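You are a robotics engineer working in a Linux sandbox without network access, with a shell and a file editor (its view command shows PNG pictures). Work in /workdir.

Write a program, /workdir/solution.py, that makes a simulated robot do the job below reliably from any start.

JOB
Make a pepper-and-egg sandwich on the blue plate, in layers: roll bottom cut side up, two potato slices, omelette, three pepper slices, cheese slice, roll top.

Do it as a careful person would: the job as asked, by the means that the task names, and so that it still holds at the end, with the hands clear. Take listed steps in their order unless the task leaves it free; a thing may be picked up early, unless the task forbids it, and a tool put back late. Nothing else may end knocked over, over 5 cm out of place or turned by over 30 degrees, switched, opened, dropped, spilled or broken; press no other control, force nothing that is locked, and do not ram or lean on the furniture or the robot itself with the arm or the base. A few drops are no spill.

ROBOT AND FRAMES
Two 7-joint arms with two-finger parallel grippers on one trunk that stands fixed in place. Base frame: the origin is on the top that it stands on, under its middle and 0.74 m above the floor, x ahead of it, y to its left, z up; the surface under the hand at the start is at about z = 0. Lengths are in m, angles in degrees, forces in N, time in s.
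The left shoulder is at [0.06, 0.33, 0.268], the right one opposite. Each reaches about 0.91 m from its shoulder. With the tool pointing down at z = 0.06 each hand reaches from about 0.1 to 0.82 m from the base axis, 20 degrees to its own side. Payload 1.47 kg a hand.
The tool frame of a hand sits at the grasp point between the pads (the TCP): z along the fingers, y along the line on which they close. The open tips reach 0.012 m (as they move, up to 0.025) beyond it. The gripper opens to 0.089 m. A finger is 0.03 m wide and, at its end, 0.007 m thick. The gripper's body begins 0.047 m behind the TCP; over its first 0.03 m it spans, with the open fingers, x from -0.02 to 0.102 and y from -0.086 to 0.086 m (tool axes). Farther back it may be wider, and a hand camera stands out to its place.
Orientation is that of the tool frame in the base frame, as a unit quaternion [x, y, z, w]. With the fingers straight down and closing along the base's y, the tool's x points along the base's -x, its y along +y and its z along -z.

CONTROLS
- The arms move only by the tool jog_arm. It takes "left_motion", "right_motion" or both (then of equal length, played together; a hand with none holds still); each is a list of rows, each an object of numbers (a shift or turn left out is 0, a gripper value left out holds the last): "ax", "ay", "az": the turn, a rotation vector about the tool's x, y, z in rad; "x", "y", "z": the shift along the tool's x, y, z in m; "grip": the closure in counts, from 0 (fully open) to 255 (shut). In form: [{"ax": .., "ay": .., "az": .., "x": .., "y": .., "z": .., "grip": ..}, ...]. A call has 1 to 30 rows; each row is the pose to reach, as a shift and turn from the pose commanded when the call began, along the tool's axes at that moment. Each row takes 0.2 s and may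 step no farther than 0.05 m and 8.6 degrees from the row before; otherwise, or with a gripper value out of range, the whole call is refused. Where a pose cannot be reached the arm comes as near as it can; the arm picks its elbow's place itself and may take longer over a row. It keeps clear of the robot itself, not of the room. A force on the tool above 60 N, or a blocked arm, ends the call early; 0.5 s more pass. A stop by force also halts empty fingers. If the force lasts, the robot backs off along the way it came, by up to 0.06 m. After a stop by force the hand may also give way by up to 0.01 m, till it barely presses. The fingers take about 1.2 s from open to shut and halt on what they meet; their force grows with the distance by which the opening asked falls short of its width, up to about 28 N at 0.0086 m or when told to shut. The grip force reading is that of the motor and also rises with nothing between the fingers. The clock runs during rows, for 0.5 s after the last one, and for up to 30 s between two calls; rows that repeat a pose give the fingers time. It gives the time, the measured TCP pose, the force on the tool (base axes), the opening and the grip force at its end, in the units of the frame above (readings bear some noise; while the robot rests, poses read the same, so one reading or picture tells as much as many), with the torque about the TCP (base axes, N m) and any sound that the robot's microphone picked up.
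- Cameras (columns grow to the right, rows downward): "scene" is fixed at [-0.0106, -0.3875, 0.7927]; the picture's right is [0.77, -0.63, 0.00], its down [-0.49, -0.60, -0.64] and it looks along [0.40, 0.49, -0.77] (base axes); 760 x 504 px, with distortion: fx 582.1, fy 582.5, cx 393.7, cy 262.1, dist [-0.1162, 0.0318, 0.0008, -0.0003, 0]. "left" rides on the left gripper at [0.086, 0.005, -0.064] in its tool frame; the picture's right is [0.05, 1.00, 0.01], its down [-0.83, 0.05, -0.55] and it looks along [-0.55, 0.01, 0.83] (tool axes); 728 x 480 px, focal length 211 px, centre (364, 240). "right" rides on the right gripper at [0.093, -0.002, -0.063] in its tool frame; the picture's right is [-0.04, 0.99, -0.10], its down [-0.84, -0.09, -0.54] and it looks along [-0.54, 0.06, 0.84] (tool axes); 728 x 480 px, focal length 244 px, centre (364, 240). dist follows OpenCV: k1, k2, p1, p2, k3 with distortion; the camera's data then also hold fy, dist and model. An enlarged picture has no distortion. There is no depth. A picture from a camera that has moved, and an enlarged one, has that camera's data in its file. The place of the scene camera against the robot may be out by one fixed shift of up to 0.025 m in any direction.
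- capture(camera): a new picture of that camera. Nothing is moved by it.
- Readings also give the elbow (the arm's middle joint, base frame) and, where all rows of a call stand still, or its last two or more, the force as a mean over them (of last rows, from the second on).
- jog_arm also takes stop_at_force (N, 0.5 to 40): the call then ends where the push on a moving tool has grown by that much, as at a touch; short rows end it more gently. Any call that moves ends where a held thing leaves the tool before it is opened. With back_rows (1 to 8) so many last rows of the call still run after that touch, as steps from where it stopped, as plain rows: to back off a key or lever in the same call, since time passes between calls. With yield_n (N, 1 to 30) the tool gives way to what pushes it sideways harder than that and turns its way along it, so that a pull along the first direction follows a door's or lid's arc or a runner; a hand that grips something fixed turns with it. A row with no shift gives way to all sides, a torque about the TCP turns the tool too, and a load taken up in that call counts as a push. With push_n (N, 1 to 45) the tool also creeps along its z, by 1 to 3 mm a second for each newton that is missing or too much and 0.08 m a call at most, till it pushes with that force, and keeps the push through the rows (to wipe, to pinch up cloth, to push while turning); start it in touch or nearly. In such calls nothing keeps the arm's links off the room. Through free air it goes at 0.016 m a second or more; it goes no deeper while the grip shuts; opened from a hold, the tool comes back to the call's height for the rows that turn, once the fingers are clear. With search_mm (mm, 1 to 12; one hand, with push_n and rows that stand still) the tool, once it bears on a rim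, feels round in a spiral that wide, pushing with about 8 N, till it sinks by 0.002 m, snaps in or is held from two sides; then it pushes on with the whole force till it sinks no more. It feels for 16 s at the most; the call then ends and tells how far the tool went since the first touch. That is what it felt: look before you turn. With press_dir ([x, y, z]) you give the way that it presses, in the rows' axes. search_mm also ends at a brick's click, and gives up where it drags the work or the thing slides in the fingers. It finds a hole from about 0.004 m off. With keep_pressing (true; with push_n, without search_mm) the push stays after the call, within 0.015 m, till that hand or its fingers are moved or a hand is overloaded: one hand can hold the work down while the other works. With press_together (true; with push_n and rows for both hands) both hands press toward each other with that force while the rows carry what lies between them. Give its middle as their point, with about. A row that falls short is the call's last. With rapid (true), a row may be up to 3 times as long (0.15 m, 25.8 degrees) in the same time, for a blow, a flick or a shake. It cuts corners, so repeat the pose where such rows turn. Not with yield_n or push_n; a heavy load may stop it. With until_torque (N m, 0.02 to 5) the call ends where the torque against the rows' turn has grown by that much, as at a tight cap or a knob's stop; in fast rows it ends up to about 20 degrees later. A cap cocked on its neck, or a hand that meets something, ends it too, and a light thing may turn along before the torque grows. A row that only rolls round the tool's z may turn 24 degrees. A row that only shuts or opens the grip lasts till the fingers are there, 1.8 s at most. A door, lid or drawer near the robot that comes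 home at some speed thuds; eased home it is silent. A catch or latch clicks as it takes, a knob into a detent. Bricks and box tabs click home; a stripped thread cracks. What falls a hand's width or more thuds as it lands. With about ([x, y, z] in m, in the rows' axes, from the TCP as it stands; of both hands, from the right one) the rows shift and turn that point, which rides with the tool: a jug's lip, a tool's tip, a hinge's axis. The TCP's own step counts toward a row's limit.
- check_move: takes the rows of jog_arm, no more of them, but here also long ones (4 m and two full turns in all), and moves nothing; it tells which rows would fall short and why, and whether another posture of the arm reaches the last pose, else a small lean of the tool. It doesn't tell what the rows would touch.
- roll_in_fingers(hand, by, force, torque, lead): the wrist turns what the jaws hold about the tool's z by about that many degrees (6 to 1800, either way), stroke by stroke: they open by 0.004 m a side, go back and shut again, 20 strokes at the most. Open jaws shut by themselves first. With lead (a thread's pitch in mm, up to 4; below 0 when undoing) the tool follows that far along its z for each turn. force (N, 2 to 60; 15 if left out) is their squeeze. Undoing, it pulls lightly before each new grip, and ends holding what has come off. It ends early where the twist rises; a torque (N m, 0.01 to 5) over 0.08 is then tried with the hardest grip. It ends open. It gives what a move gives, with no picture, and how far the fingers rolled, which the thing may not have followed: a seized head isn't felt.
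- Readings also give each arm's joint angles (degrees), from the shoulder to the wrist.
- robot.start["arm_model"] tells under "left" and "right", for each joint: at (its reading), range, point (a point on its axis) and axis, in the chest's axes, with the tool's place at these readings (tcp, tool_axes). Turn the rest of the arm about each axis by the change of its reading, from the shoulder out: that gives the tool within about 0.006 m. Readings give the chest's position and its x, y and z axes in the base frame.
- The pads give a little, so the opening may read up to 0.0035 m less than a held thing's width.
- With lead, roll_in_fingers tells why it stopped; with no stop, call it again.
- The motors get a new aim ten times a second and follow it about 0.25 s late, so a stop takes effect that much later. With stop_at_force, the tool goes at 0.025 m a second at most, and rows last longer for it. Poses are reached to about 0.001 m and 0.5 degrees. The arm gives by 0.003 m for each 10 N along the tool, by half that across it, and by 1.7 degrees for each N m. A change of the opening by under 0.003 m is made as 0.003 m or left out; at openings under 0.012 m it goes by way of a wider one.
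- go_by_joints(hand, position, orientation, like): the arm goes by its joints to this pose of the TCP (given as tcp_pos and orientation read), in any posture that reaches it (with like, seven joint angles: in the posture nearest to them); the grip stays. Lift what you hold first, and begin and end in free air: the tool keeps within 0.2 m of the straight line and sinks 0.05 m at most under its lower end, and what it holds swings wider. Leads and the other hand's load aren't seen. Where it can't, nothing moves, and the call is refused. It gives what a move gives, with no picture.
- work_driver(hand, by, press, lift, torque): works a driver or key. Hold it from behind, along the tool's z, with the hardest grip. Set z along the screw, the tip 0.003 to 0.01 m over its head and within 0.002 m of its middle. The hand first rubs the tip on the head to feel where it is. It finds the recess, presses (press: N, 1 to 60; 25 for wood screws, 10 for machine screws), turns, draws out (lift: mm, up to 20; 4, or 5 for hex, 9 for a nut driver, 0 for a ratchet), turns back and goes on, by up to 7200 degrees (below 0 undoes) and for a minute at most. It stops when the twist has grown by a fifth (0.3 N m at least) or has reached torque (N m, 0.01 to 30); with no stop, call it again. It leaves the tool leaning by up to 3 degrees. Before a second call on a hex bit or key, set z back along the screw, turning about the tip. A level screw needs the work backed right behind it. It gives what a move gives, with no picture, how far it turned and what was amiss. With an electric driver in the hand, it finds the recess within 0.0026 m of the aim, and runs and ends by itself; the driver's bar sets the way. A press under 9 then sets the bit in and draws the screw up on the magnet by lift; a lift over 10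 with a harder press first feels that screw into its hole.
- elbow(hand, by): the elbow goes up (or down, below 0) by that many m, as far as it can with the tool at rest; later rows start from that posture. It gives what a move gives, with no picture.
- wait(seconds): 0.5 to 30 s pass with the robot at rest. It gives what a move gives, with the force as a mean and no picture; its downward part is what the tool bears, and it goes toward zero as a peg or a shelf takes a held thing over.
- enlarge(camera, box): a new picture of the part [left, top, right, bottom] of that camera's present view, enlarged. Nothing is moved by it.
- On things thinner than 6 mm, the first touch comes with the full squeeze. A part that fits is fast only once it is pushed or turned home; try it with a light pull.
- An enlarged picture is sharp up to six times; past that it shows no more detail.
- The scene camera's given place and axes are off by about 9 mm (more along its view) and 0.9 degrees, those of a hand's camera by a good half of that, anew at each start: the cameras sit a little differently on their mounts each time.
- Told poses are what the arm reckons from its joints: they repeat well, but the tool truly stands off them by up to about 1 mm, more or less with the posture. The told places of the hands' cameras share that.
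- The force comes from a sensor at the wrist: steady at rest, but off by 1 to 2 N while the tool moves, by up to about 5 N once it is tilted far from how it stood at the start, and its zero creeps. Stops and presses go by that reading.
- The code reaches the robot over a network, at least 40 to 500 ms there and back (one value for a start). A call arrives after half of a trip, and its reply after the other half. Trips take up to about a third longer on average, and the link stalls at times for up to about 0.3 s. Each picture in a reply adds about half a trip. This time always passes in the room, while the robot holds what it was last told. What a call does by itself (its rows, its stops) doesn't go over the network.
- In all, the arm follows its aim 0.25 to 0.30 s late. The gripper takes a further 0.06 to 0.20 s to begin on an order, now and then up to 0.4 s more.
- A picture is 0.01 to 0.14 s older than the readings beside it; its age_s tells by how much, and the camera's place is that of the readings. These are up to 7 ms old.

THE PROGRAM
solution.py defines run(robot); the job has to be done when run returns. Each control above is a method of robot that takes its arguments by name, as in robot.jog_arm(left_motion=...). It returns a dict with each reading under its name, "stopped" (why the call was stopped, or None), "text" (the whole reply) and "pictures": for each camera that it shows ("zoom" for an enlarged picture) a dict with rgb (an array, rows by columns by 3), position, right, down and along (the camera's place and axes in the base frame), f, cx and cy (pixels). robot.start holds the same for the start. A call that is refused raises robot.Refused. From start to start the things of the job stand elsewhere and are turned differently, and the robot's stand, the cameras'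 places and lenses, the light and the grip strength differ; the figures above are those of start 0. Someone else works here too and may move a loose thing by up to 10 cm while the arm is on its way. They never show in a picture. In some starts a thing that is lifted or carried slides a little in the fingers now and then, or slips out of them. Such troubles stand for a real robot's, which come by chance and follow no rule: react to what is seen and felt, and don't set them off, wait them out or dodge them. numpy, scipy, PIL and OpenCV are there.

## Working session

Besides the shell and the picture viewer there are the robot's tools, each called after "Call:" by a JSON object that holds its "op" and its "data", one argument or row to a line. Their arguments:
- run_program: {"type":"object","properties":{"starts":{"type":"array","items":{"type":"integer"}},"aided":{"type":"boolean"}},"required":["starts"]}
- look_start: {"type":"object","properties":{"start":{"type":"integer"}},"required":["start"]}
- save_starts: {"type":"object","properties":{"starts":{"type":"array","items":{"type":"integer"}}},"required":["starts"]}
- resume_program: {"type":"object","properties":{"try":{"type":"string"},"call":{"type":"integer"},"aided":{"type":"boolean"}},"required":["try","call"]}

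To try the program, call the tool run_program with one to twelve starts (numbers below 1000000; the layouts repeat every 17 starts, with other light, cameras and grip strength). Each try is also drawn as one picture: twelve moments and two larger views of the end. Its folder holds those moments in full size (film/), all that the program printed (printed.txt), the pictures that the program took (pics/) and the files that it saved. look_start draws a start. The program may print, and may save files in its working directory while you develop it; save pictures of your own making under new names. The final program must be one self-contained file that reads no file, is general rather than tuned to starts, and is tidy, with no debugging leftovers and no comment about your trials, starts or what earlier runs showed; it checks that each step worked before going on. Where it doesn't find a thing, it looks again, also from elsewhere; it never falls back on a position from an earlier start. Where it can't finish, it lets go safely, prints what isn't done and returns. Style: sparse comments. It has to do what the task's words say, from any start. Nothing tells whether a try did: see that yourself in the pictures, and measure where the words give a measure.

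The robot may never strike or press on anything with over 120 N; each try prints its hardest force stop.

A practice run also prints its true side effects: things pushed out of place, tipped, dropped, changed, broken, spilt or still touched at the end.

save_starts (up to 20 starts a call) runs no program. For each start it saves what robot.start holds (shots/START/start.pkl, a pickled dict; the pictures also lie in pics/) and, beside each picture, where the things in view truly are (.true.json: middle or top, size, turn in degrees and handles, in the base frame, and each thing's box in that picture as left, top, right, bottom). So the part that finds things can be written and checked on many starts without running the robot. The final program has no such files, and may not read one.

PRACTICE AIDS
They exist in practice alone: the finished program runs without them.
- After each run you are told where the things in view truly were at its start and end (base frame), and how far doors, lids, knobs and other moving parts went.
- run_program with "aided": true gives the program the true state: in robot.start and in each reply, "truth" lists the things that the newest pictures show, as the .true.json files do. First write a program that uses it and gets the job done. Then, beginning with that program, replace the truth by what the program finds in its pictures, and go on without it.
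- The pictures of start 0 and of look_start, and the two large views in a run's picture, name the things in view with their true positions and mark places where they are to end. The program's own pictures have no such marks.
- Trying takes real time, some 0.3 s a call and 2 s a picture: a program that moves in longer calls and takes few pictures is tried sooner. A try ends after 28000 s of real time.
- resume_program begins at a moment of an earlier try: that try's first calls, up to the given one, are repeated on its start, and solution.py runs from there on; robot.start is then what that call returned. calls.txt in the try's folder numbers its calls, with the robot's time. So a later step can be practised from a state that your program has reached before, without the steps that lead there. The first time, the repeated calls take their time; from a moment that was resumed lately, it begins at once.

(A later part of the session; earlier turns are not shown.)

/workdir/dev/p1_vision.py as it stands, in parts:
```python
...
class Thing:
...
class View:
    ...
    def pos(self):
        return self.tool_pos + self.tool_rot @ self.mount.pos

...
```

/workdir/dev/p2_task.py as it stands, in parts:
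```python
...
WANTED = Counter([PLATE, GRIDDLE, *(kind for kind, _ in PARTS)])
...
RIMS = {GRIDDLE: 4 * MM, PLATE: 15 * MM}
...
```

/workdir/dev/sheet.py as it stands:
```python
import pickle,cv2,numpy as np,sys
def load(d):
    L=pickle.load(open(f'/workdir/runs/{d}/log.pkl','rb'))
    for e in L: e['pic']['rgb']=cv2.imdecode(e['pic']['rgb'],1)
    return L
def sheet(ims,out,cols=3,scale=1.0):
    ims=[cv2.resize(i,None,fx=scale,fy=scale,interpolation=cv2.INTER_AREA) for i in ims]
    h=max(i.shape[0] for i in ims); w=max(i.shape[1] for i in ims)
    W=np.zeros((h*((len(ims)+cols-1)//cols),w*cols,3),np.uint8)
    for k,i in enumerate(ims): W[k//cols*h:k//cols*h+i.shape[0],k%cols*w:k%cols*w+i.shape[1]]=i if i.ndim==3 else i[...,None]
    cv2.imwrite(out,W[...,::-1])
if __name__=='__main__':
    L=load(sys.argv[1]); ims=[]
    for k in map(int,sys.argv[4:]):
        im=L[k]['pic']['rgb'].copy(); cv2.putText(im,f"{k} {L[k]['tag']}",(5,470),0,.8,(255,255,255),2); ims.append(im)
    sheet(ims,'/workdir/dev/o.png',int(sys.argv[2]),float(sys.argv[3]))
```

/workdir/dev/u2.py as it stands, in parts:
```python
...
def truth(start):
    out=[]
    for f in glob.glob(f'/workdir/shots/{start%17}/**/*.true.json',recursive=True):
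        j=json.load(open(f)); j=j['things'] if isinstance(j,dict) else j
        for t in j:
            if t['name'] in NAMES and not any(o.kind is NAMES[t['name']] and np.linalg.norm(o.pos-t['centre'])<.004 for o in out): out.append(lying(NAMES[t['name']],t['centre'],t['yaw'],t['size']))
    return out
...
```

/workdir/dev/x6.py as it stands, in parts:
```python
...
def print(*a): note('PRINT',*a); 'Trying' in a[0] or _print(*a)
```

```bash
cd /workdir; sed -n 1,400p dev/p2_task.py
```

```text
# ---------------------------------------------------------------- moving

class Setback(Exception):
    """A step did not work, but may on another go."""


class NotSeen(Exception):
    """A thing was not found from anywhere."""


POSTS = np.array([[0.06, 0.33], [0.06, -0.33], [0.03, 0.0]])  # the arms' columns and the mast between them
FAR_LIMIT = 0.6                                               # the hand's camera stays short of the wall
TRAVEL_HEIGHT = 0.15
FINGER_WIDTH, FINGER_THICKNESS = 0.03, 0.0075
UNDERSIDE = np.array([[x, y, -0.047] for x in (-0.02, 0.02, 0.06, 0.102) for y in (-0.07, -0.035, 0, 0.035, 0.07)])


def downward(yaw, pitch=0.0):
    return turn(yaw) @ DOWNWARD @ turn(pitch, "y")


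def above(pos, height):
    return np.r_[pos[:2], max(pos[2], height)]


class Hand:
    def __init__(self, robot, side):
        self.robot, self.side, self.reply = robot, side, robot.start
        self.sign = 1 if side == "left" else -1
        self.shoulder = np.array([0.06, 0.33 * self.sign])
        self.asked, self.home = self.opening, (self.pos, self.rot)
        self.shortfalls = 0
        picture = robot.capture(camera=side)["pictures"][side]
        axes = Rotation.from_matrix(np.c_[picture["right"], picture["down"], picture["along"]]).as_matrix()
        self.told = Mount(self.rot.T @ (picture["position"] - self.pos), self.rot.T @ axes)
        self.mount = replace(self.told)

    def read(self, name):
        return np.array(self.reply[f"{self.side}_{name}"], float)

    @property
    def pos(self):
        return self.read("tcp_pos")

    @property
    def rot(self):
        return Rotation.from_quat(self.read("orientation")).as_matrix()

    @property
    def opening(self):
        return float(self.read("gripper_width"))

    @property
    def squeeze(self):
        return float(self.read("gripper_force"))

    @property
    def holds(self):
        return self.asked < OPEN and (self.squeeze > 1.2 or self.opening > self.asked + 0.8 * MM)

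    def look(self):
        picture = self.robot.capture(camera=self.side)["pictures"][self.side]
        rot = np.c_[picture["right"], picture["down"], picture["along"]] @ self.told.rot.T
        return View(picture, self.mount, picture["position"] - rot @ self.told.pos, rot, self.opening)

    def ease(self, pos):
        """How far a place lies inside the ring that this hand reaches from above."""
        radius = np.linalg.norm(pos[:2] - self.shoulder)
        return min(radius - 0.2, 0.71 - radius, 0.06)

    def bearing(self, pos):
        dx, dy = pos[:2] - self.shoulder
        return np.degrees(np.arctan2(dy, dx))

    def wrist(self, pos, rot):
        """About where the last joint stands in that pose, with the elbow up."""
        yaw = np.degrees(np.arctan2(-rot[1, 0], -rot[0, 0]))
        return self.sign * (yaw - self.bearing(pos)) % 360 - 180

    def awkwardness(self, pos, rot):
        wrist, camera = self.wrist(pos, rot), (pos + 0.12 * rot[:, 0])[:2]
        return (abs(wrist + 70) / 180 + max(abs(wrist) - 160, 0) / 10 + 100 * max(camera[0] - FAR_LIMIT, 0)
                + 60 * max(0.16 - np.linalg.norm(POSTS - camera, axis=1).min(), 0))

    def way(self, pos, rot, heading=None):
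        """A way that turns as the wrist allows: the pose at each share of it, and its whole turn.
        It is straight, or curves so as to end along a heading."""
        start, start_rot = self.pos, self.rot
        joint = self.read("joint angles")[6]
        wrist = joint + wrap(self.wrist(start, start_rot) - joint, 360)
        goal = (self.wrist(pos, rot) + 200) % 360 - 200
        yaw = self.bearing(pos) - self.bearing(start) + self.sign * (goal - wrist)
        lean = Rotation.from_matrix((turn(yaw) @ start_rot).T @ rot).as_rotvec()
        late = np.zeros(3) if heading is None else heading * ((pos - start) @ heading)

        def pose(share):
            early = share if heading is None else share * (2 - share)
            return (start + early * (pos - start - late) + share ** 2 * late,
                    turn(early * yaw) @ start_rot @ spin(early * lean))

        return pose, abs(yaw) + np.degrees(np.linalg.norm(lean))

    def row(self, pos, rot):
        values = *(self.rot.T @ (pos - self.pos)), *Rotation.from_matrix(self.rot.T @ rot).as_rotvec()
        return dict(zip(("x", "y", "z", "ax", "ay", "az"), map(float, values)))

    def is_at(self, pos, rot):
        return np.linalg.norm(pos - self.pos) < 0.008 and Rotation.from_matrix(self.rot.T @ rot).magnitude() < 0.05

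    def reaches(self, places, rot):
        pose, _ = self.way(places[0], rot)
        rows = [self.row(*pose(share)) for share in (0.25, 0.5, 0.75)] + [self.row(pos, rot) for pos in places]
        return "fall short" not in self.robot.check_move(**{f"{self.side}_motion": rows})["text"]

    def jog(self, rows, **options):
        try:
            self.reply = self.robot.jog_arm(**{f"{self.side}_motion": rows}, **options)
        except self.robot.Refused as refusal:
            raise Setback(f"a move was refused ({refusal})") from refusal
        return not self.reply["stopped"]

    def wait(self, seconds=0.6):
        self.reply = self.robot.wait(seconds=seconds)

    def glide(self, pos, rot=None, step=0.04, heading=None, **options):
        """Goes to a pose. False if it was stopped."""
        pos = np.array(pos, float)
        pose, degrees = self.way(pos, self.rot if rot is None else rot, heading)
        rows = max(np.linalg.norm(pos - self.pos) / step, degrees / 7.5) * (1 if heading is None else 1.3)
        if options:
            shares = np.linspace(0, 1, int(rows) + 2)[1:]
        else:
            shares = (1 - np.cos(np.linspace(0, np.pi, int(rows * np.pi / 2) + 3)[1:])) / 2
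        for part in np.array_split(shares, np.ceil(len(shares) / 30)):
            if not self.jog([self.row(*pose(share)) for share in part], **options):
                return False
            if not self.is_at(*pose(part[-1])):
                self.shortfalls += 1
                raise Setback(f"the {self.side} hand does not reach {pos.round(3)}")
        return True

    def move(self, pos, rot=None, step=0.04):
        if not self.glide(pos, rot, step):
            raise Setback(f"the {self.side} hand was {self.reply['stopped']}")

    def raise_elbow(self):
        if abs(self.read("joint angles")[2]) > 25:
            try:
                self.reply = self.robot.elbow(hand=self.side, by=0.3)
            except self.robot.Refused:
                pass

    def rise(self):
        if self.pos[2] < TRAVEL_HEIGHT - 0.02:
            self.move(above(self.pos, TRAVEL_HEIGHT - 0.01), step=0.025)

    def travel(self, pos, rot):
        """Takes the empty hand to a pose by way of free air."""
        self.rise()
        self.raise_elbow()
        try:
            self.move(above(pos, TRAVEL_HEIGHT), rot)
        except Setback:
            self.raise_elbow()
            self.move(above(pos, TRAVEL_HEIGHT), rot)
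        self.raise_elbow()
        if pos[2] < TRAVEL_HEIGHT:
            self.move(pos, rot)

    def park(self):
        pos, rot = np.array([0.33, 0.54 * self.sign, 0.27]), downward(110 * self.sign)
        if not self.is_at(pos, rot):
            self.travel(pos, rot)

    def feel(self, pos, force=2.0, step=1.5 * MM):
        """Creeps toward a place; tells whether it touched something. An early touch has to be felt twice."""
        for _ in range(2):
            if self.glide(pos, step=step, stop_at_force=force):
                return False
            if np.linalg.norm(pos - self.pos) < 0.009:
                break
        return True

    def free_side(self):
        """With one finger resting on something: on which side of the tool's y the other one is."""
        torque = self.read("torque")
        self.move(self.pos + self.rot[:, 2] * MM)
        side = 1 if (self.read("torque") - torque) @ self.rot[:, 0] > 0 else -1
        self.move(self.pos - self.rot[:, 2] * MM)
        return side

    def set_opening(self, opening):
        self.asked = min(opening, OPEN)
        if not self.jog([{"grip": float(255 * (1 - self.asked / OPEN))}] * 3):
            self.wait(1.0)

    def pinch(self, opening):
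        """Closes in one go, since jaws that halt just short of the opening asked drive on hard; then eases off.
        Returns how far short they halted."""
        self.set_opening(opening)
        if not self.holds:
            self.set_opening(opening - 3.5 * MM)
        short = self.opening - self.asked
        if short > 2.8 * MM:
            self.set_opening(self.opening - 2.1 * MM)
        return short


# ---------------------------------------------------------------- the job

# Each part in its order: what it is, and where it goes along the roll, counted away from the griddle.
PARTS = ((BOTTOM, 0), (POTATO, 0.036), (POTATO, -0.036), (OMELETTE, 0), (PEPPER, 0.036), (PEPPER, 0),
         (PEPPER, -0.036), (CHEESE, 0), (LID, 0))
WANTED = Counter([PLATE, GRIDDLE, *(kind for kind, _ in PARTS)])
WORK_AREA = ((0.09, 0.68), (-0.52, 0.47))
SURVEY = (((0.39, 0.12, 0.30), 0, 22), ((0.37, 0.0, 0.27), 90, 0),
          ((0.37, 0.13, 0.27), 170, 12), ((0.36, 0.20, 0.22), 255, 10))  # for the left hand; mirrored for the right
SURE = 0.55
FLOOR = 4 * MM  # of the plate, over its foot
RIMS = {GRIDDLE: 4 * MM, PLATE: 15 * MM}
PINCH = {BOTTOM: 15.3 * MM, POTATO: 3.8 * MM, OMELETTE: 4.6 * MM, PEPPER: 4.1 * MM, CHEESE: 3.2 * MM,
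         LID: 14.9 * MM}  # how far under its seen width the jaws are sent
GRIP_ANGLES = {POTATO: {0: 0, 90: 4 * MM, 25: 6 * MM, -25: 6 * MM, 55: 8 * MM, -55: 8 * MM},
               PEPPER: {0: 0, 90: 7 * MM}}  # each with the room that it has to win


@dataclass
class Grip:
    merit: float
    manner: tuple
    foot: np.ndarray  # on the thing's underside, midway between the fingers
    rot: np.ndarray
    width: float
    opening: float

    def tcp(self, rot, height, opening):
        """Where the TCP is when the finger tips stand that high over the thing's underside."""
        up = -self.rot[:, 2]
        return self.foot + up * (height + abs(rot[:, 0] @ up) * FINGER_WIDTH / 2) - rot[:, 2] * tip_reach(opening)


def excludes(known, find):
    """Whether a find is a known thing over again, or would lie within it."""
    if (known.kind in RIMS) != (find.kind in RIMS) or not known.covers(find.pos):
        return False
    alike = 0.7 < find.size[1] / known.size[1] < 1.4 and 0.7 < find.size[0] / known.size[0] < 1.4
    return alike and find.covers(known.pos) or known.foot - 0.01 < find.pos[2] < known.top


class Cook:
    def __init__(self, robot):
        self.hands = [Hand(robot, "right"), Hand(robot, "left")]
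        self.hand = self.hands[0]
        self.things = []
        self.laid = {}
        self.plate = None
        self.board = 0.0
        self.onward = np.array([0.0, 1.0, 0.0])
        self.pinches = dict(PINCH)
        self.tried = Counter()
        self.doubts = 0

    @property
    def stack(self):
        return [self.laid[part] for part in sorted(self.laid)]

    @property
    def top_layer(self):
        return [thing for thing in self.stack if thing.kind is self.stack[-1].kind]

    def known(self, kind):
        return [thing for thing in self.things if thing.kind is kind]

    def use(self, hand):
        for other in self.hands:
            if other is not hand:
                other.park()
        self.hand = hand

    def hands_for(self, pos):
        return sorted(self.hands, key=lambda hand: -hand.ease(pos) - 0.01 * hand.sign * pos[1]
                      - 0.001 * (hand is self.hand))

    # -------- finding things

    def survey_views(self, shift):
        views = []
        for hand in self.hands:
            self.use(hand)
            hand.park()
            for pos, yaw, pitch in SURVEY:
                hand.travel((pos + np.array(shift)) * [1, hand.sign, 1], downward(yaw * hand.sign, pitch))
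                views.append(hand.look())
        return views

    def calibrate(self, views):
        """Finds the plate, and from it how the cameras truly sit."""
        mounts = [hand.mount for hand in self.hands]
        for view in views[::len(SURVEY)]:
            for hand in self.hands:
                hand.mount.pos, hand.mount.rot = hand.told.pos, hand.told.rot
            plate = Plan([view], 0.02, WORK_AREA).guesses(PLATE, 1)[0]
            fit([plate], views, [slack((20, 20, 15))], (15, 15, 10, 8, 5, 3, 2, 1, 1), mounts)
            if sum(support(plate, [view])[0] < SURE for view in views) <= 1:
                self.board = plate.foot
                return True
        return False

    def first_survey(self):
        for shift in ((0, 0, 0), (-0.04, 0.02, 0.02), (0.04, -0.04, 0)):
            views = self.survey_views(shift)
            if self.calibrate(views):
                self.update(views, WORK_AREA)
                things = [thing for thing in self.things if thing.kind is not GRIDDLE]
                fit(things, views, [free_slack(thing) for thing in things], (3, 2, 1.5, 1, 1),
                    [hand.mount for hand in self.hands])
                for griddle, plate in zip(self.known(GRIDDLE), self.known(PLATE)):
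                    self.onward = plate.pos - griddle.pos
                return
        raise NotSeen("no blue plate is to be seen")

    def unhidden(self, views, height):
        """The views without those layers of the sandwich that may hide a thing at that height."""
        return [view.without([thing for thing in self.stack if thing.top > height + 3 * MM]) for view in views]

    def is_gone(self, thing, views, least=0.8):
        """Whether near views show enough of the thing's place, and not the thing."""
        views = self.unhidden([view for view in views if np.linalg.norm(view.pos - thing.pos) < 0.33], thing.peak)
        return (support(thing, views)[1] > least
                and refit(thing, views, slack((2, 2, 1), yaw=2, size=0.005), (2, 1.5, 1))[0] < SURE - 0.15)

    def fallen(self, kind, views, area):
        """Candidates that lean on the sandwich or on a rim, as (belief, thing)."""
        if kind is PEPPER:
            known = [thing for thing in self.things + self.stack if thing.kind is kind]
            guesses = red_lumps([view.without(known) for view in views], [*area, (self.board, self.board + 0.085)])
        else:
            plan = Plan(views, (self.board + self.level(kind)) / 2 + 0.012, area)
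            guesses = [replace(guess, rot=guess.rot @ turn(pitch, "y"))
                       for guess in plan.guesses(kind, 8) for pitch in (-25, 25)
                       if self.plate.distance([guess.pos])[0] < 0.04]
        for guess in guesses:
            clear = self.unhidden(views, guess.peak)
            for _ in range(2):
                score, guess = refit(replace(guess, size=np.array(kind.size)), clear,
                                     slack((12, 12, 12), (30, 20), 20, 0.025), (10, 7, 5, 3, 2, 1.5, 1))
            yield score - 0.04, guess.unrolled() if kind is PEPPER else guess

    def add_finds(self, kinds, views, area, sure=SURE):
        found = []
        for kind in kinds:
            heights = [self.board + height for height in {CHEESE: (0.024, 0), PLATE: (0,)}.get(kind, (0.002,))]
            if self.stack and kind not in RIMS:
                heights.append(self.level(kind))
                found += self.fallen(kind, views, area)
            for height in heights:
                found += search(kind, self.unhidden(views, height + kind.size[2]), height, area, WANTED[kind] + 6)
        for score, thing in sorted(found, key=lambda pair: -pair[0]):
            if score > sure and thing.kind in self.missing() and all(
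                    other in self.stack and other.top < thing.pos[2] and belief(other, views) < score
                    for other in self.things + self.stack if excludes(other, thing)):
                self.things.append(thing)

    def missing(self):
        return WANTED - Counter(thing.kind for thing in self.things + self.stack)

    def update(self, views, area, sure=SURE):
        """Forgets what has left its place, and searches the area for all that is missing."""
        self.things = [thing for thing in self.things if not self.is_gone(thing, views)]
        if PLATE in self.missing():
            self.add_finds([PLATE], views, area)
        for plate in self.known(PLATE):
            for thing in self.stack:
                swing = turn(wrap(plate.yaw - self.plate.yaw))
                thing.pos = np.r_[plate.pos[:2], self.plate.pos[2]] + swing @ (thing.pos - self.plate.pos)
                thing.rot = swing @ thing.rot
            self.plate = plate
            gone = [thing for thing in self.top_layer if self.is_gone(thing, views)]
            self.add_finds(self.missing(), views, area, sure)
            gone = [thing for thing in gone if not any(
                other.pos[2] > thing.top and other.distance([thing.pos])[0] < 0.02 for other in self.things)]
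            self.laid = {part: thing for part, thing in self.laid.items() if thing not in gone}
            self.add_finds({thing.kind for thing in gone}, views, area)

    def look_around(self, place):
        centre = np.r_[np.clip(place[:2], (0.27, -0.42), (0.48, 0.36)), 0.2]
        if self.hand.ease(centre) < 0.02:
            self.use(self.hands_for(centre)[0])
        views = []
        for wrist in (40, 110, 180):
            self.hand.travel(centre, downward(self.hand.bearing(centre) + self.hand.sign * wrist))
            views.append(self.hand.look())
        self.update(views, [(middle - 0.22, middle + 0.22) for middle in place[:2]])

    def find(self, kind):
        """The loose things of a kind; looks again from elsewhere if none is known."""
        for shift, sure in (((0.03, 0.08, -0.03), SURE), ((-0.05, 0.02, -0.04), SURE - 0.08)):
            if not self.known(kind):
```

```bash
cd /workdir; sed -n 400,720p dev/p2_task.py; cat dev/p3_dev.py; cat dev/rep.py dev/u2.py
```

```text
            if not self.known(kind):
                self.update(self.survey_views(shift), WORK_AREA, sure)
        if not self.known(kind):
            raise NotSeen(f"no {kind.name} is to be seen")
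        return self.known(kind)

    def let_go(self):
        """Sets down what the hand still holds, right where it is, and lifts the open hand."""
        hand = self.hand
        if hand.holds:
            hand.feel(np.r_[hand.pos[:2], self.board], step=3 * MM)
            hand.set_opening(hand.opening + 0.02)
        hand.rise()
        if hand.opening < OPEN - 3 * MM:
            hand.set_opening(OPEN)

    def lose(self, thing, place, why):
        if thing in self.things:
            self.things.remove(thing)
        self.let_go()
        self.look_around(place)
        raise Setback(f"the {thing.kind.name} {why}")

    # -------- picking

    def room(self, thing, points):
        """The least distance from the points to what stands round the thing; if in it, the taller the worse."""
        room = 1.0
        for other in self.things + self.stack:
            low = points[points[:, 2] < other.top - 3 * MM]
            if other is not thing and len(low):
                distance = other.distance(low)
                if other.kind in RIMS and other.covers(thing.pos):
                    distance = -distance - RIMS[other.kind]
                room = min(room, distance.min() if distance.min() > 0 else (low[:, 2].min() - other.top) / 3)
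        return room

    def plan_grip(self, thing):
        finger = np.array([[x * FINGER_WIDTH / 2, y, 0] for x in (-1, 0, 1) for y in (0, FINGER_THICKNESS)])
        grips = []
        for angle, cost in GRIP_ANGLES.get(thing.kind, {0: 0}).items():
            rot = thing.rot @ downward(angle)
            width = 2 * np.max(thing.ring() @ turn(angle)[:2, 1])
            if thing.kind is PEPPER and angle:
                width -= 1.1 * MM  # its ends taper
            for shift in (0, -0.009, 0.009):
                foot = thing.pos + rot @ [shift, 0, thing.size[2] / 2]
                rooms = np.array([self.room(thing, foot + side * (finger + [0, width / 2, 0]) @ rot.T)
                                  for side in (-1, 1)])
                gaps = np.clip(rooms / 2, 2.5 * MM, (7, 3.5)[self.tried.total() // 2 % 2] * MM)
                merit = (min(*rooms, 12 * MM, 3 * rooms.min() - 7 * MM) - cost - 0.3 * abs(shift)
                         - 2.5 * MM * self.tried[angle, shift] ** 2)
                grips.append(Grip(merit, (angle, shift), foot + rot[:, 1] * (gaps[1] - gaps[0]) / 2, rot,
                                  width, width + gaps.sum()))
        return max(grips, key=lambda grip: grip.merit)

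    def clashes(self, pos, rot):
        """Whether the gripper's body would meet something in that pose."""
        points = pos + UNDERSIDE @ rot.T
        return any(np.any((thing.distance(points) < 0.008) & (points[:, 2] < thing.top + 4 * MM))
                   for thing in self.things + self.stack)

    def twists(self, grip):
        """The turns of the tool against a grip in which the hand can make it, the handiest first."""
        twists = [turn(flip) @ turn(lean, "y") for flip in (0, 180) for lean in range(-20, 31, 10)]
        for twist in sorted(twists, key=lambda twist: slant(twist) / 8 + max(slant(grip.rot @ twist) - 30, 0) / 4
                            + self.hand.awkwardness(grip.foot, grip.rot @ twist)):
            rot = grip.rot @ twist
            hover, pos = (grip.tcp(rot, height, grip.opening) for height in (0.05, 0))
            if not self.clashes(pos, rot) and self.hand.reaches([above(hover, TRAVEL_HEIGHT), hover, pos], rot):
                yield twist

    def choose_hand(self, grip):
        """Takes a hand that can make the grip and returns its twist; others where a move has fallen short."""
        for hand in sorted(self.hands_for(grip.foot), key=lambda hand: hand.shortfalls):
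            self.use(hand)
            hand.rise()
            hand.raise_elbow()
            twists = list(islice(self.twists(grip), hand.shortfalls + 1))
            if twists:
                return twists[-1]
        raise Setback(f"no hand reaches {grip.foot.round(3)}")

    def confirm(self, thing, sure):
        """Measures the thing anew from close by, unless the sandwich hides it."""
        views = self.unhidden([self.hand.look()], thing.peak)
        if support(thing, views)[1] < 0.4:
            return thing
        score, seen = refit(thing, views, slack((4, 4, 0.7), (0.5, 0.5), 4, 0.02), (3, 2, 1.5, 1))
        if score < sure or np.linalg.norm(seen.pos - thing.pos) > 0.007:
            self.lose(thing, thing.pos, "is no longer where it was seen")
        return seen

    def clear_height(self, thing):
        """How far over the thing's underside open fingers are clear of it and of the sandwich beside it."""
        return max([thing.size[2]] + [other.top - thing.foot + 0.05 * np.sin(np.radians(thing.tilt))
                                      for other in self.stack if other.distance([thing.pos])[0] < 0.06])

    def nudge(self, thing, grip):
        """Pushes or drags the thing away from the ledge that a finger has come down on."""
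        hand, across = self.hand, self.hand.rot[:, 1] * [1, 1, 0]
        rooms = {side: self.room(thing, grip.foot[None] + side * across * (grip.opening / 2 + FINGER_THICKNESS))
                 for side in (-1, 1)}
        side = max(rooms, key=rooms.get) if min(rooms.values()) < 5 * MM else hand.free_side()
        clear = (grip.opening - grip.width) / 2 + FINGER_THICKNESS + 1.5 * MM
        if rooms[side] > clear + 0.01 or not self.plate.covers(thing.pos):
            hand.feel(hand.pos + side * across * clear + UP * 0.5 * MM, 3.0, 3 * MM)
            hand.feel(hand.pos - UP * 4 * MM)
            hand.feel(hand.pos + side * across * 0.012 - UP * MM, 6.0, 3 * MM)

    def pick(self, thing):
        """Grips the thing; returns its pose in the tool's frame."""
        grip = self.plan_grip(thing)
        self.tried[grip.manner] += 1
        twist = self.choose_hand(grip)
        hand, height, rot = self.hand, thing.size[2], grip.rot @ twist
        clear = self.clear_height(thing)
        hand.travel(grip.tcp(rot, max(height + 0.04, clear + 0.015), OPEN), rot)
        seen = self.confirm(thing, SURE - 0.1)
        change = seen.rot @ thing.rot.T
        grip = replace(grip, foot=seen.pos + change @ (grip.foot - thing.pos), rot=change @ grip.rot,
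                       width=grip.width * np.sqrt(seen.size[1] / thing.size[1]))
        thing.pos, thing.rot = seen.pos, seen.rot

        rot, up = grip.rot @ twist, thing.rot[:, 2]
        asked = grip.width - self.pinches[thing.kind]
        closed = asked + 2.5 * MM
        if thing.kind is CHEESE:
            hand.set_opening(0.025)
            hand.move(grip.tcp(rot, clear + 0.008, 0.025), rot, 0.02)
            if not hand.feel(grip.tcp(rot, -2 * MM, 0.025)):
                self.lose(thing, thing.pos, "is not felt where it was seen")
            error = up * ((hand.pos - grip.tcp(rot, height, 0.025)) @ up)
            grip.foot, thing.pos = grip.foot + error, thing.pos + error
            hand.move(hand.pos + up * 0.003)
            hand.set_opening(grip.opening)
            touched = hand.feel(grip.tcp(rot, 0, closed))
        else:
            hand.set_opening(grip.opening)
            hand.move(grip.tcp(rot, clear + 0.006, grip.opening), rot, 0.02)
            touched = hand.feel(grip.tcp(rot, -3.5 * MM, grip.opening), step=2 * MM)
        short = (hand.pos - grip.tcp(rot, 0, grip.opening)) @ up
        if short > 0.3 * height + 0.5 * MM + 1.5 * MM * self.tried.total():
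            self.nudge(thing, grip)
            self.lose(thing, thing.pos, "has something in the fingers' way")
        spare = 0.6 * MM if thing.kind in (CHEESE, LID) or short > 4 * MM else 2 * MM
        if touched:
            hand.move(hand.pos + up * (tip_reach(closed) - tip_reach(grip.opening) + spare))
        elif thing.kind is not CHEESE:
            hand.move(grip.tcp(rot, spare, closed))
        self.confirm(thing, SURE - 0.25)
        firmness = hand.pinch(asked)
        if not hand.holds:
            hand.set_opening(grip.opening)
            self.lose(thing, thing.pos, "was not caught")
        if thing.kind is BOTTOM:  # the top of a firm roll needs less of a pinch
            self.pinches[LID] = PINCH[LID] - np.interp(firmness, (2.8 * MM, 4.8 * MM), (0, 3 * MM))
        self.things.remove(thing)
        return replace(thing, pos=hand.rot.T @ (thing.pos - hand.pos) * [1, 0, 1], rot=hand.rot.T @ thing.rot)

    # -------- placing

    def in_hand(self, held):
        return replace(held, pos=self.hand.pos + self.hand.rot @ held.pos, rot=self.hand.rot @ held.rot)

    def carry(self, held, pos, rot, step, heading=None):
        for _ in range(3):
            arrived = self.hand.glide(pos, rot, step, heading)
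            if not (arrived and self.hand.holds):
                self.hand.wait()
            if not self.hand.holds:
                self.lose(held, self.hand.pos, "slipped out of the fingers")
            if arrived:
                return
        raise Setback(f"the {held.kind.name} cannot be carried on")

    def level(self, kind):
        return max([thing.top for thing in self.stack if thing.kind is not kind] + [self.plate.foot + FLOOR])

    def target(self, thing, part):
        """Where that part is to lie: over the roll's axis, spaced from what is already there of its layer.
        A slice that stands on edge is to lean so that it tips over."""
        base = self.laid.get(0, self.plate)
        axis = base.rot[:, 0] * (1 if base.rot[:, 0] @ self.onward > 0 else -1)
        drifts = [(other.pos - base.pos) @ axis - PARTS[index][1]
                  for index, other in self.laid.items() if other.kind is thing.kind]
        along = PARTS[part][1] + np.mean(drifts or 0)
        pos = np.r_[(base.pos + along * axis)[:2], self.level(thing.kind) + thing.size[2] / 2]
        rot = turn(base.yaw + 90 * (thing.kind is PEPPER)) @ turn(35 * (thing.size[2] > thing.size[1]), "x")
        return replace(thing, pos=pos, rot=rot)

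    def lies_well(self, thing, target):
        leeway = min(1 + 0.2 * self.tried.total(), 2)
        return (np.linalg.norm(thing.pos - target.pos) < 0.007 * leeway and max(thing.tilt, target.tilt) < 6
                and (thing.kind is POTATO or abs(wrap(thing.yaw - target.yaw)) < 9 * leeway))

    def tool_pose(self, held, target):
        """The handier of the tool's two poses that lay the thing there."""
        rot = target.rot @ held.rot.T
        if held.kind is POTATO:  # any turn will do, so the fingers keep to the roll's sides
            rot = turn(wrap(target.yaw - np.degrees(np.arctan2(rot[1, 0], rot[0, 0])))) @ rot
        rot = min((rot, turn(180) @ rot), key=lambda option: self.hand.awkwardness(target.pos, option))
        return target.pos - rot @ held.pos, rot

    def bring(self, held, pos, rot):
        """Carries the thing over a place, clear of all that stands about, and along the sandwich at the end."""
        thing = self.in_hand(held)
        height = self.hand.pos[2] - thing.to_base(thing.corners(SLAB))[:, 2].min() + 0.018 + max(
            self.board + 0.025, *(other.peak for other in self.things + self.stack))
        if self.hand.pos[2] < height - 0.004:
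            self.carry(held, above(self.hand.pos, height), None, 0.015)
        if not self.hand.is_at(above(pos, self.hand.pos[2]), rot):
            self.carry(held, above(pos, self.hand.pos[2]), rot, 0.04, turn(self.plate.yaw)[:, 0])

    def lay(self, held, pos, rot):
        """Sets the thing down by touch and lets go; returns where it was left."""
        hand = self.hand
        self.bring(held, pos, rot)
        self.carry(held, pos + UP * 0.009, rot, 0.01)
        hand.feel(pos - UP * 0.007, 1.8, 1.2 * MM)
        thing = self.in_hand(held)
        hand.glide(hand.pos + UP * 0.6 * MM)
        hand.set_opening(max(hand.opening, held.size[1]) + 0.008)
        hand.move(hand.pos - hand.rot[:, 2] * 0.065, step=0.015)
        hand.set_opening(OPEN)
        return thing

    def place(self, held, target):
        """Brings the thing lengthwise over the plate, sees that the plate is still there, and lays it.
        If it comes off the sandwich, the hand goes aside instead to see that the layer under it is in order."""
        hand, origin = self.hand, (self.hand.pos, self.hand.rot)
        pos, rot = self.tool_pose(held, target)
        halt, watched = self.tool_pose(held, replace(target, rot=turn(self.plate.yaw))), [self.plate]
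        if self.top_layer and self.plate.covers(self.in_hand(held).pos):
            halt = max((pos + side * 0.075 * self.plate.rot[:, 1] for side in (-1, 1)),
                       key=lambda place: 20 * hand.ease(place) - hand.awkwardness(place, rot) + 2 * place[0]), rot
            watched += self.top_layer
        try:
            self.bring(held, *halt)
            views = [hand.look().without([self.in_hand(held)])]
            if self.doubts < 2 and any(self.is_gone(thing, views, 0.4) for thing in watched):
                self.doubts += 1
                raise Setback("the sandwich is not as it was left")
            return self.lay(held, pos, rot)
        except Setback:
            if hand.holds:
                self.things.append(self.lay(held, *origin))
                self.look_around(target.pos)
            raise

    def check(self, thing, target):
        """Looks how the thing has come to lie; returns it if that will do."""
        if abs(thing.pos[2] - target.pos[2]) > 6.5 * MM:
            self.lose(thing, target.pos, "did not touch down at the height expected")
        thing = lying(thing.kind, np.r_[thing.pos[:2], target.pos[2]], thing.yaw, thing.size)
        score, thing = refit(thing, [self.hand.look()], slack((5, 5, 1), (1, 1), 5, 0.005),
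                             shifts=np.array([0, -0.12, 0.12]) * thing.size[0])
        if score < SURE - 0.15:
            self.lose(thing, target.pos, "is not seen where it was laid")
        if not self.lies_well(thing, target):
            self.lose(thing, target.pos, "lies askew")
        return thing

    def choose_thing(self, part):
        """One that already lies on the plate, else the one with the most room round it."""
        self.find(PLATE)
        things = self.find(PARTS[part][0])
        nearest = min(things, key=lambda thing: np.linalg.norm(thing.pos - self.target(thing, part).pos))
        if self.plate.covers(nearest.pos):
            return nearest
        return max(things, key=lambda thing: self.plan_grip(thing).merit)

    def add(self, part):
        thing = self.choose_thing(part)
        target = self.target(thing, part)
        if self.lies_well(thing, target):
            self.things.remove(thing)
        else:
            thing = self.check(self.place(self.pick(thing), target), target)
        self.laid[part] = thing
        self.tried.clear()
        self.doubts = 0
        for hand in self.hands:
            hand.shortfalls = 0

    def to_do(self):
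        return [part for part in range(len(PARTS)) if part not in self.laid]

    def build(self):
        setbacks = Counter()
        while self.to_do():
            part = self.to_do()[0]
            try:
                if self.plate is None:
                    self.first_survey()
                self.add(part)
            except Setback as setback:
                setbacks[part] += 1
                self.let_go()
                if setbacks[part] == 10:
                    raise
                print(f"Trying again: {setback}.")

    def withdraw(self):
        for hand in sorted(self.hands, key=lambda hand: hand is not self.hand):
            hand.move(above(hand.pos, 0.25))
            hand.travel(*hand.home)


def run(robot):
    cook = Cook(robot)
    try:
        cook.build()
    except (Setback, NotSeen) as trouble:
        print(f"Not finished: {trouble}. Still to be laid: {', '.join(PARTS[part][0].name for part in cook.to_do())}.")
    try:
        cook.withdraw()
    except Setback as trouble:
        print(f"The hands are not back at their resting places: {trouble}.")


# ---- dev logging
import pickle, sys
LOG=[]; TRUTH=[]; TXT=[]
def note(*a): TXT.append(' '.join(map(str,a)))
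def mm(v): return '['+' '.join(f'{x*1000:.1f}' for x in v)+']'
TN={'pepper slice':'roasted pepper slice','blue plate':'blue oval plate','griddle':'black griddle'}
def err(t):
    c=[u for u in TRUTH if u['name']==TN.get(t.kind.name,t.kind.name)]
    s=f'{t.kind.name} {mm(t.pos)} y{t.yaw:.0f} t{t.tilt:.0f} s{mm(t.size[:2])}'
    if not c: return s
    u=min(c,key=lambda u:np.linalg.norm(u['centre']-t.pos))
    return s+f" ERR {mm(t.pos-u['centre'])} y{wrap(t.yaw-u['yaw']):.0f} t{t.tilt-u['tilt']:.0f}"
_look=Hand.look
def look(self):
    class Rb:
        def capture(_,camera):
            r=robot.capture(camera=camera); p=dict(r['pictures'][camera]); p['rgb']=cv2.imencode('.png',p['rgb'])[1]
            TRUTH[:]=[t for t in r.get('truth',[]) if 'size' in t]
            LOG.append(dict(tag=tag,side=camera,pic=p,pos=self.pos,quat=self.read('orientation'),w=self.opening,truth=list(TRUTH),mount=(self.mount.pos,self.mount.rot),fits=[]))
            return r
    tag=sys._getframe(1).f_code.co_name.replace('survey_views','survey')
    robot=self.robot; self.robot=Rb()
    try: v=_look(self)
    finally: self.robot=robot
    v.index=len(LOG)-1
    return v
Hand.look=look
_belief=belief
_refit=refit
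def refit(t0,views,*a,**k):
    b,t=_refit(t0,views,*a,**k); who=sys._getframe(1).f_code.co_name
    if who not in('search','update','<listcomp>','<lambda>','<genexpr>') and len(views)==1:
        note(f'  #{views[-1].index} {who} b{b:.2f} v{support(t,views)[1]:.1f} d{mm((t.pos-t0.pos)@t0.rot)}',err(t)); LOG[views[-1].index]['fits'].append((t.kind.name,t.pos,t.rot,t.size))
    return b,t
def wrapm(cls,name,after):
    f=getattr(cls,name)
    def g(self,*a,**k):
        r=f(self,*a,**k); after(self,r,*a,**k); return r
    setattr(cls,name,g)
def state(h): return f"t{h.reply['time']} {mm(h.pos)} w{h.opening*1000:.1f}/{h.asked*1000:.1f} g{h.squeeze} Fz{h.read('force')[2]}"
wrapm(Hand,'feel',lambda s,r,pos,*a,**k:note('  feel',r,'left',mm(s.pos-pos),state(s)))
wrapm(Hand,'set_opening',lambda s,r,w:sys._getframe(2).f_code.co_name=='pinch' and note('    close',state(s)))
wrapm(Cook,'choose_hand',lambda s,r,g:note(f'GRIP {s.hand.side} {g.manner} merit {g.merit*1000:.1f} gaps {(g.opening-g.width)*1000:.1f} lean {np.degrees(np.arcsin(-r[2,0])):.0f}'))
wrapm(Hand,'pinch',lambda s,r,w,*a:note(f'  pinch {w*1000:.1f}',r,state(s),s.side,s.read('joint angles').round().astype(int)))
wrapm(Hand,'jog',lambda s,r,rows,**k:(not r and not k) and note('  STOP',s.reply['stopped'][:75],state(s)))
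wrapm(Cook,'carry',lambda s,r,h,pos,*a,**k:note('  carry',mm(s.hand.pos-pos),state(s.hand)))
wrapm(Hand,'free_side',lambda s,r:note('  free_side',r,state(s)))
def upd(s,r,views,*a,**k):
    note('update',[v.index for v in views])
    TRUTH[:]=sum((LOG[v.index]['truth'] for v in views),[])
    for t in s.things+s.stack:
        note(f'    b{_belief(t,views):.2f}','S' if t in s.stack else '',err(t))
        for v in views: LOG[v.index]['fits'].append((t.kind.name,t.pos,t.rot,t.size))
wrapm(Cook,'update',upd)
_print=print
def print(*a): note('PRINT',*a); _print(*a)
_run=run
def run(robot):
    try: _run(robot)
    finally:
        pickle.dump(LOG,open('log.pkl','wb')); open('notes.txt','w').write('\n'.join(TXT)+'\n')


_build=Cook.build
def build(self):
    try: _build(self)
    finally:
        note('END'); [note('   S',err(t)) for t in self.stack]
Cook.build=build
import sys,json,re; sys.path.insert(0,'/workdir/dev')
from common import *
def pic(f):
    p={k:np.array(v) for k,v in json.load(open(f[:-4]+'.json')).items()}; p['f']=float(p['f']); p['rgb']=cv2.imread(f)[...,::-1].copy()
    p['C']=Rotation.from_matrix(np.c_[p['right'],p['down'],p['along']]).as_matrix(); return p
class H: pass
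def replay(run,n=8):
    fs=sorted(glob.glob(f'/workdir/runs/{run}/pics/*.png'),key=lambda f:int(os.path.basename(f).split('_')[0]))
    fs=[f for f in fs if not os.path.basename(f).startswith('000')]
    hands={};V=[]
    for k,side in enumerate(('right','left')):
        s=1 if side=='left' else -1
        rot=DOWNWARD.T@pic(fs[k])['C']; ps=[pic(f) for f in fs[2+4*k:6+4*k]]
        R0=[downward(y*s,pt) for _,y,pt in SURVEY]
        est=Rotation.from_matrix([R.T@p['C'] for R,p in zip(R0,ps)]).mean().as_matrix()
        if Rotation.from_matrix(est.T@rot).magnitude()>.02: rot=est
        pos=np.median([(p['C']@rot.T).T@(p['position']-np.array(c)*[1,s,1]) for p,(c,_,_) in zip(ps,SURVEY)],axis=0)
        h=H(); h.side=side; h.told=Mount(pos,rot); h.mount=replace(h.told); hands[side]=h
    for f in fs[2:2+n]:
        p=pic(f); h=hands['left' if 'left' in os.path.basename(f) else 'right']; R=p['C']@h.told.rot.T
        v=View(p,h.mount,p['position']-R@h.told.pos,R,OPEN); v.raw=p['rgb']; v.side=h.side; v.name=os.path.basename(f); V.append(v)
    c=Cook.__new__(Cook); c.hands=list(hands.values()); c.things=[]; c.laid={}; c.plate=None; c.board=0
    c.survey_views=lambda shift:V[:8]
    return c,V
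def tints(t,v):
    px=v.project(t.to_base(t.corners(((0.9,0.35),(0.9,0.6),(0.9,0.8))))); px=px[sample(v.free,px)>0]
    return np.median(np.log(sample(v.rgb,px))@OPPONENTS,axis=0) if len(px)>100 else np.full(3,np.nan)
def show(t): return f'{t.kind.name:13s} {(t.pos*1000).round()} y{t.yaw:.0f} t{t.tilt:.0f} s{(t.size*1000).round(1)}'
import os; os.environ['OMP_NUM_THREADS']=os.environ['OPENBLAS_NUM_THREADS']='1'
from rep import *
from multiprocessing import Pool
cv2.setNumThreads(1)
def runs():
    by={}
    for d in sorted(glob.glob('/workdir/runs/*')):
        n=int(os.path.basename(d)[:3])
        if n>=23 and n not in range(36,42) and n not in range(43,49) and n not in (50,52) and len(glob.glob(d+'/pics/*.png'))>=13: by[int(d.split('start')[-1])]=os.path.basename(d)
    return by
def truth(start):
    out=[]
    for f in glob.glob(f'/workdir/shots/{start%17}/**/*.true.json',recursive=True):
        j=json.load(open(f)); j=j['things'] if isinstance(j,dict) else j
        for t in j:
            if t['name'] in NAMES and not any(o.kind is NAMES[t['name']] and np.linalg.norm(o.pos-t['centre'])<.004 for o in out): out.append(lying(NAMES[t['name']],t['centre'],t['yaw'],t['size']))
    return out
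def job(run):
    f=f'/workdir/dev/cache/{run}.pkl'
    if os.path.exists(f): return
    c,V=replay(run); ok=c.calibrate(V); out=[]
    for kind in WANTED:
        for h in {CHEESE:(0.024,0),PLATE:(0,)}.get(kind,(0.002,)):
            for s,t in search(kind,V,c.board+h,WORK_AREA,WANTED[kind]+6):
                if s>.25: out.append(dict(kind=kind.name,pos=t.pos,rot=t.rot,size=t.size,score=s,sup=support(t,V),tints=np.array([tints(t,v) for v in V])))
    white=np.array([np.median((np.log(v.rgb[455:475,280:450])@OPPONENTS).reshape(-1,3),axis=0) for v in V])
    pickle.dump(dict(ok=ok,board=c.board,cands=out,white=white,mounts=[(h.mount.pos,h.mount.rot) for h in c.hands]),open(f,'wb'))
if __name__=='__main__':
    R=runs(); print(len(R),[len(truth(s)) for s in range(17)],flush=True)
    with Pool(2) as p: p.map(job,list(R.values()),1)
```

```bash
cd /workdir/dev; cat common.py; ls cache | wc -l; ls cache | head -100 | tr '\n' ' '; diff <(cat p1_vision.py p2_task.py) final_051.txt && echo same
```

```text
import sys,glob,os,time
sys.path.insert(0,'/workdir/dev')
from sheet import *
for f in sorted(glob.glob('/workdir/dev/p[12]_*.py')): exec(compile(open(f).read(),f,'exec'))
np.set_printoptions(precision=1,suppress=True,linewidth=200)
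NAMES={'roll bottom':BOTTOM,'potato slice':POTATO,'omelette':OMELETTE,'roasted pepper slice':PEPPER,'cheese slice':CHEESE,'roll top':LID,'blue oval plate':PLATE,'black griddle':GRIDDLE}
def views_of(L):
    M={};V=[]
    for e in L:
        p=e['pic']; R=Rotation.from_quat(e['quat']).as_matrix(); C=np.c_[p['right'],p['down'],p['along']]
        if e['side'] not in M: M[e['side']]=Mount(R.T@(p['position']-e['pos']),R.T@C); M[e['side']+'0']=replace(M[e['side']])
        m0=M[e['side']+'0']; R=C@m0.rot.T; pos=p['position']-R@m0.pos
        v=View(p,M[e['side']],pos,R,e['w']); v.raw=p['rgb']; v.e=e; V.append(v)
    return V,M
def truths(L):
    out=[]
    for e in L:
        for t in e['truth']:
            if t['name'] in NAMES and not any(o.kind is NAMES[t['name']] and np.linalg.norm(o.pos-t['centre'])<.004 for o in out):
                o=lying(NAMES[t['name']],t['centre'],t['yaw'],t['size']); o.ttilt=t['tilt']; out.append(o)
    return out
def draw(v,things,k=1):
    im=cv2.resize(v.raw,None,fx=k,fy=k,interpolation=cv2.INTER_CUBIC); m=cv2.resize(v.free,None,fx=k,fy=k)
    im[m==0]=im[m==0]//2+np.uint8([0,0,70])
    for t in things:
        for p in outline(t,v)[1]: cv2.circle(im,tuple(int(round((x+.5)*k-.5)) for x in p),1,(0,255,0),-1)
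    return im
95
023_start18.pkl 023_start21.pkl 023_start25.pkl 023_start26.pkl 023_start28.pkl 023_start33.pkl 024_start19.pkl 024_start22.pkl 024_start30.pkl 025_start11.pkl 025_start24.pkl 025_start9.pkl 026_start34.pkl 026_start35.pkl 026_start37.pkl 026_start40.pkl 026_start44.pkl 026_start48.pkl 027_start36.pkl 027_start38.pkl 027_start42.pkl 027_start46.pkl 027_start49.pkl 028_start41.pkl 030_start43.pkl 030_start50.pkl 031_start59.pkl 031_start62.pkl 031_start63.pkl 031_start66.pkl 032_start60.pkl 032_start61.pkl 032_start68.pkl 033_start100.pkl 033_start101.pkl 033_start102.pkl 033_start103.pkl 033_start104.pkl 033_start105.pkl 033_start106.pkl 033_start107.pkl 033_start108.pkl 033_start109.pkl 034_start64.pkl 034_start65.pkl 035_start110.pkl 035_start111.pkl 035_start112.pkl 035_start113.pkl 035_start114.pkl 035_start115.pkl 035_start116.pkl 035_start480266.pkl 035_start5017.pkl 042_start10.pkl 042_start29.pkl 042_start32.pkl 042_start39.pkl 042_start45.pkl 042_start47.pkl 042_start67.pkl 042_start73421.pkl 049_start200.pkl 049_start201.pkl 049_start202.pkl 049_start203.pkl 049_start205.pkl 049_start206.pkl 049_start207.pkl 049_start208.pkl 049_start209.pkl 051_start210.pkl 051_start211.pkl 051_start212.pkl 051_start213.pkl 051_start214.pkl 051_start215.pkl 051_start216.pkl 051_start221.pkl 051_start238.pkl 051_start255.pkl 051_start272.pkl 053_start204.pkl 054_start119223.pkl 054_start187462.pkl 054_start255531.pkl 054_start323634.pkl 054_start391710.pkl 054_start459745.pkl 054_start51018.pkl 054_start527882.pkl 054_start595917.pkl 054_start664355.pkl 054_start732587.pkl 054_start800897.pkl same
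```

```bash
cd /workdir/dev; cat > u3.py <<'E'
from u2 import *
K={k.name:k for k in WANTED}
TR={s:truth(s) for s in range(17)}
def load():
    for f in sorted(glob.glob('cache/*.pkl')):
        d=pickle.load(open(f,'rb')); start=int(f.split('start')[-1][:-4]); T=TR[start%17]
        for c in d['cands']:
            c['t']=Thing(K[c['kind']],c['pos'],c['rot'],c['size'])
            L=[t for t in T if (t.kind in RIMS)==(c['t'].kind in RIMS)]
            u=min(L,key=lambda t:np.linalg.norm((t.pos-c['pos'])[:2])+ (0 if t.kind is c['t'].kind else .012))
            c['on']=u.kind.name if np.linalg.norm((u.pos-c['pos'])[:2])<(.008 if u.kind is c['t'].kind else .03) else None
            c['true']=c['on']==c['kind'] and abs(u.pos[2]-c['pos'][2])<.02
            c['u']=u
        yield start,d,T
if __name__=='__main__':
    rows={}
    conf={}
    for start,d,T in load():
        for u in T:
            cs=[c for c in d['cands'] if c['u'] is u and c['true']]
            if not cs: print(start,'no cand for',u.kind.name); continue
            b=max(cs,key=lambda c:c['score']); rows.setdefault(u.kind.name,[]).append(b['score'])
            for c in d['cands']:
                if c['u'] is u and c['on'] and c['kind']!=u.kind.name: conf.setdefault((u.kind.name,c['kind']),{}).setdefault(start,[]).append((c['score'],b['score']))
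        for c in d['cands']:
            if c['on'] is None: conf.setdefault((None,c['kind']),{}).setdefault(start,[]).append((c['score'],1))
    np.set_printoptions(precision=2)
    for k,v in rows.items(): print(k,len(v),np.percentile(v,[0,2,10,50,90]))
    for k,v in sorted(conf.items(),key=str):
        a=np.array([max(x) for x in v.values()]); 
        if a[:,0].max()>.45: print(k,len(a),np.sort(a[:,0])[::-1][:6],'margin',np.sort(a[:,1]-a[:,0])[:5])
E
python3 u3.py
```

```text
18 no cand for griddle
21 no cand for griddle
25 no cand for griddle
28 no cand for griddle
33 no cand for griddle
19 no cand for griddle
22 no cand for griddle
30 no cand for griddle
11 no cand for griddle
24 no cand for griddle
9 no cand for griddle
34 no cand for griddle
35 no cand for griddle
37 no cand for griddle
40 no cand for griddle
44 no cand for griddle
48 no cand for griddle
36 no cand for griddle
42 no cand for griddle
46 no cand for griddle
49 no cand for griddle
41 no cand for griddle
50 no cand for griddle
62 no cand for griddle
63 no cand for griddle
66 no cand for griddle
60 no cand for griddle
61 no cand for griddle
68 no cand for griddle
100 no cand for griddle
101 no cand for griddle
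102 no cand for griddle
103 no cand for griddle
104 no cand for griddle
105 no cand for griddle
107 no cand for griddle
109 no cand for griddle
64 no cand for griddle
65 no cand for griddle
111 no cand for griddle
112 no cand for griddle
113 no cand for griddle
114 no cand for griddle
115 no cand for griddle
116 no cand for griddle
480266 no cand for griddle
5017 no cand for griddle
10 no cand for griddle
29 no cand for griddle
32 no cand for griddle
39 no cand for griddle
45 no cand for griddle
47 no cand for griddle
67 no cand for griddle
200 no cand for griddle
201 no cand for griddle
202 no cand for griddle
203 no cand for griddle
205 no cand for griddle
206 no cand for griddle
207 no cand for griddle
209 no cand for griddle
211 no cand for griddle
212 no cand for griddle
214 no cand for griddle
215 no cand for griddle
221 no cand for griddle
238 no cand for griddle
255 no cand for griddle
272 no cand for griddle
204 no cand for griddle
119223 no cand for griddle
187462 no cand for griddle
255531 no cand for griddle
323634 no cand for griddle
391710 no cand for griddle
459745 no cand for griddle
527882 no cand for griddle
595917 no cand for griddle
732587 no cand for griddle
800897 no cand for griddle
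roll bottom 95 [0.8  0.86 0.9  0.93 0.96]
potato slice 190 [0.69 0.71 0.76 0.86 0.91]
omelette 95 [0.64 0.66 0.7  0.77 0.85]
pepper slice 285 [0.65 0.75 0.81 0.9  0.94]
cheese slice 95 [0.75 0.77 0.8  0.86 0.89]
roll top 95 [0.61 0.63 0.68 0.76 0.81]
blue plate 95 [0.88 0.89 0.9  0.92 0.94]
griddle 14 [0.64 0.65 0.69 0.74 0.78]
('blue plate', 'griddle') 65 [0.59 0.58 0.58 0.57 0.57 0.57] margin [0.33 0.35 0.35 0.35 0.35]
('cheese slice', 'omelette') 85 [0.69 0.69 0.69 0.68 0.68 0.68] margin [0.11 0.14 0.16 0.17 0.17]
('cheese slice', 'roll bottom') 11 [0.47 0.4  0.37 0.36 0.36 0.34] margin [0.43 0.47 0.49 0.5  0.51]
('cheese slice', 'roll top') 66 [0.58 0.55 0.55 0.53 0.53 0.53] margin [0.28 0.3  0.31 0.31 0.32]
('omelette', 'cheese slice') 92 [0.59 0.58 0.58 0.55 0.54 0.54] margin [0.21 0.21 0.22 0.23 0.23]
('omelette', 'roll bottom') 57 [0.64 0.62 0.6  0.54 0.53 0.52] margin [0.17 0.21 0.22 0.26 0.26]
('omelette', 'roll top') 95 [0.68 0.65 0.63 0.63 0.62 0.62] margin [0.16 0.17 0.17 0.17 0.18]
('pepper slice', 'cheese slice') 15 [0.47 0.43 0.4  0.38 0.36 0.36] margin [0.32 0.35 0.39 0.44 0.48]
('pepper slice', 'potato slice') 4 [0.48 0.46 0.44 0.44] margin [0.37 0.39 0.41 0.41]
('potato slice', 'omelette') 9 [0.5  0.46 0.45 0.42 0.36 0.34] margin [0.29 0.3  0.32 0.38 0.38]
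('potato slice', 'roll bottom') 21 [0.46 0.42 0.42 0.42 0.41 0.41] margin [0.34 0.4  0.43 0.43 0.44]
('potato slice', 'roll top') 16 [0.49 0.47 0.45 0.45 0.44 0.44] margin [0.27 0.29 0.3  0.32 0.32]
('roll bottom', 'cheese slice') 46 [0.58 0.55 0.55 0.55 0.55 0.54] margin [0.33 0.35 0.35 0.37 0.37]
('roll bottom', 'omelette') 95 [0.86 0.85 0.84 0.84 0.84 0.84] margin [-0.    0.06  0.07  0.08  0.09]
('roll bottom', 'roll top') 95 [0.91 0.88 0.87 0.87 0.87 0.86] margin [0.04 0.07 0.07 0.07 0.07]
('roll top', 'cheese slice') 71 [0.49 0.45 0.44 0.44 0.43 0.42] margin [0.27 0.27 0.29 0.3  0.32]
('roll top', 'omelette') 93 [0.8  0.74 0.72 0.72 0.7  0.7 ] margin [0.05 0.06 0.06 0.07 0.07]
('roll top', 'roll bottom') 69 [0.64 0.63 0.61 0.61 0.61 0.59] margin [0.09 0.12 0.12 0.12 0.13]
(None, 'cheese slice') 94 [0.64 0.63 0.6  0.59 0.59 0.59] margin [0.36 0.37 0.4  0.41 0.41]
(None, 'griddle') 95 [0.82 0.82 0.81 0.81 0.79 0.79] margin [0.18 0.18 0.19 0.19 0.21]
(None, 'omelette') 95 [0.63 0.61 0.61 0.61 0.6  0.59] margin [0.37 0.39 0.39 0.39 0.4 ]
(None, 'potato slice') 95 [0.64 0.64 0.63 0.63 0.62 0.62] margin [0.36 0.36 0.37 0.37 0.38]
(None, 'roll bottom') 94 [0.56 0.55 0.55 0.54 0.53 0.53] margin [0.44 0.45 0.45 0.46 0.47]
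(None, 'roll top') 92 [0.54 0.51 0.51 0.5  0.49 0.46] margin [0.46 0.49 0.49 0.5  0.51]
```

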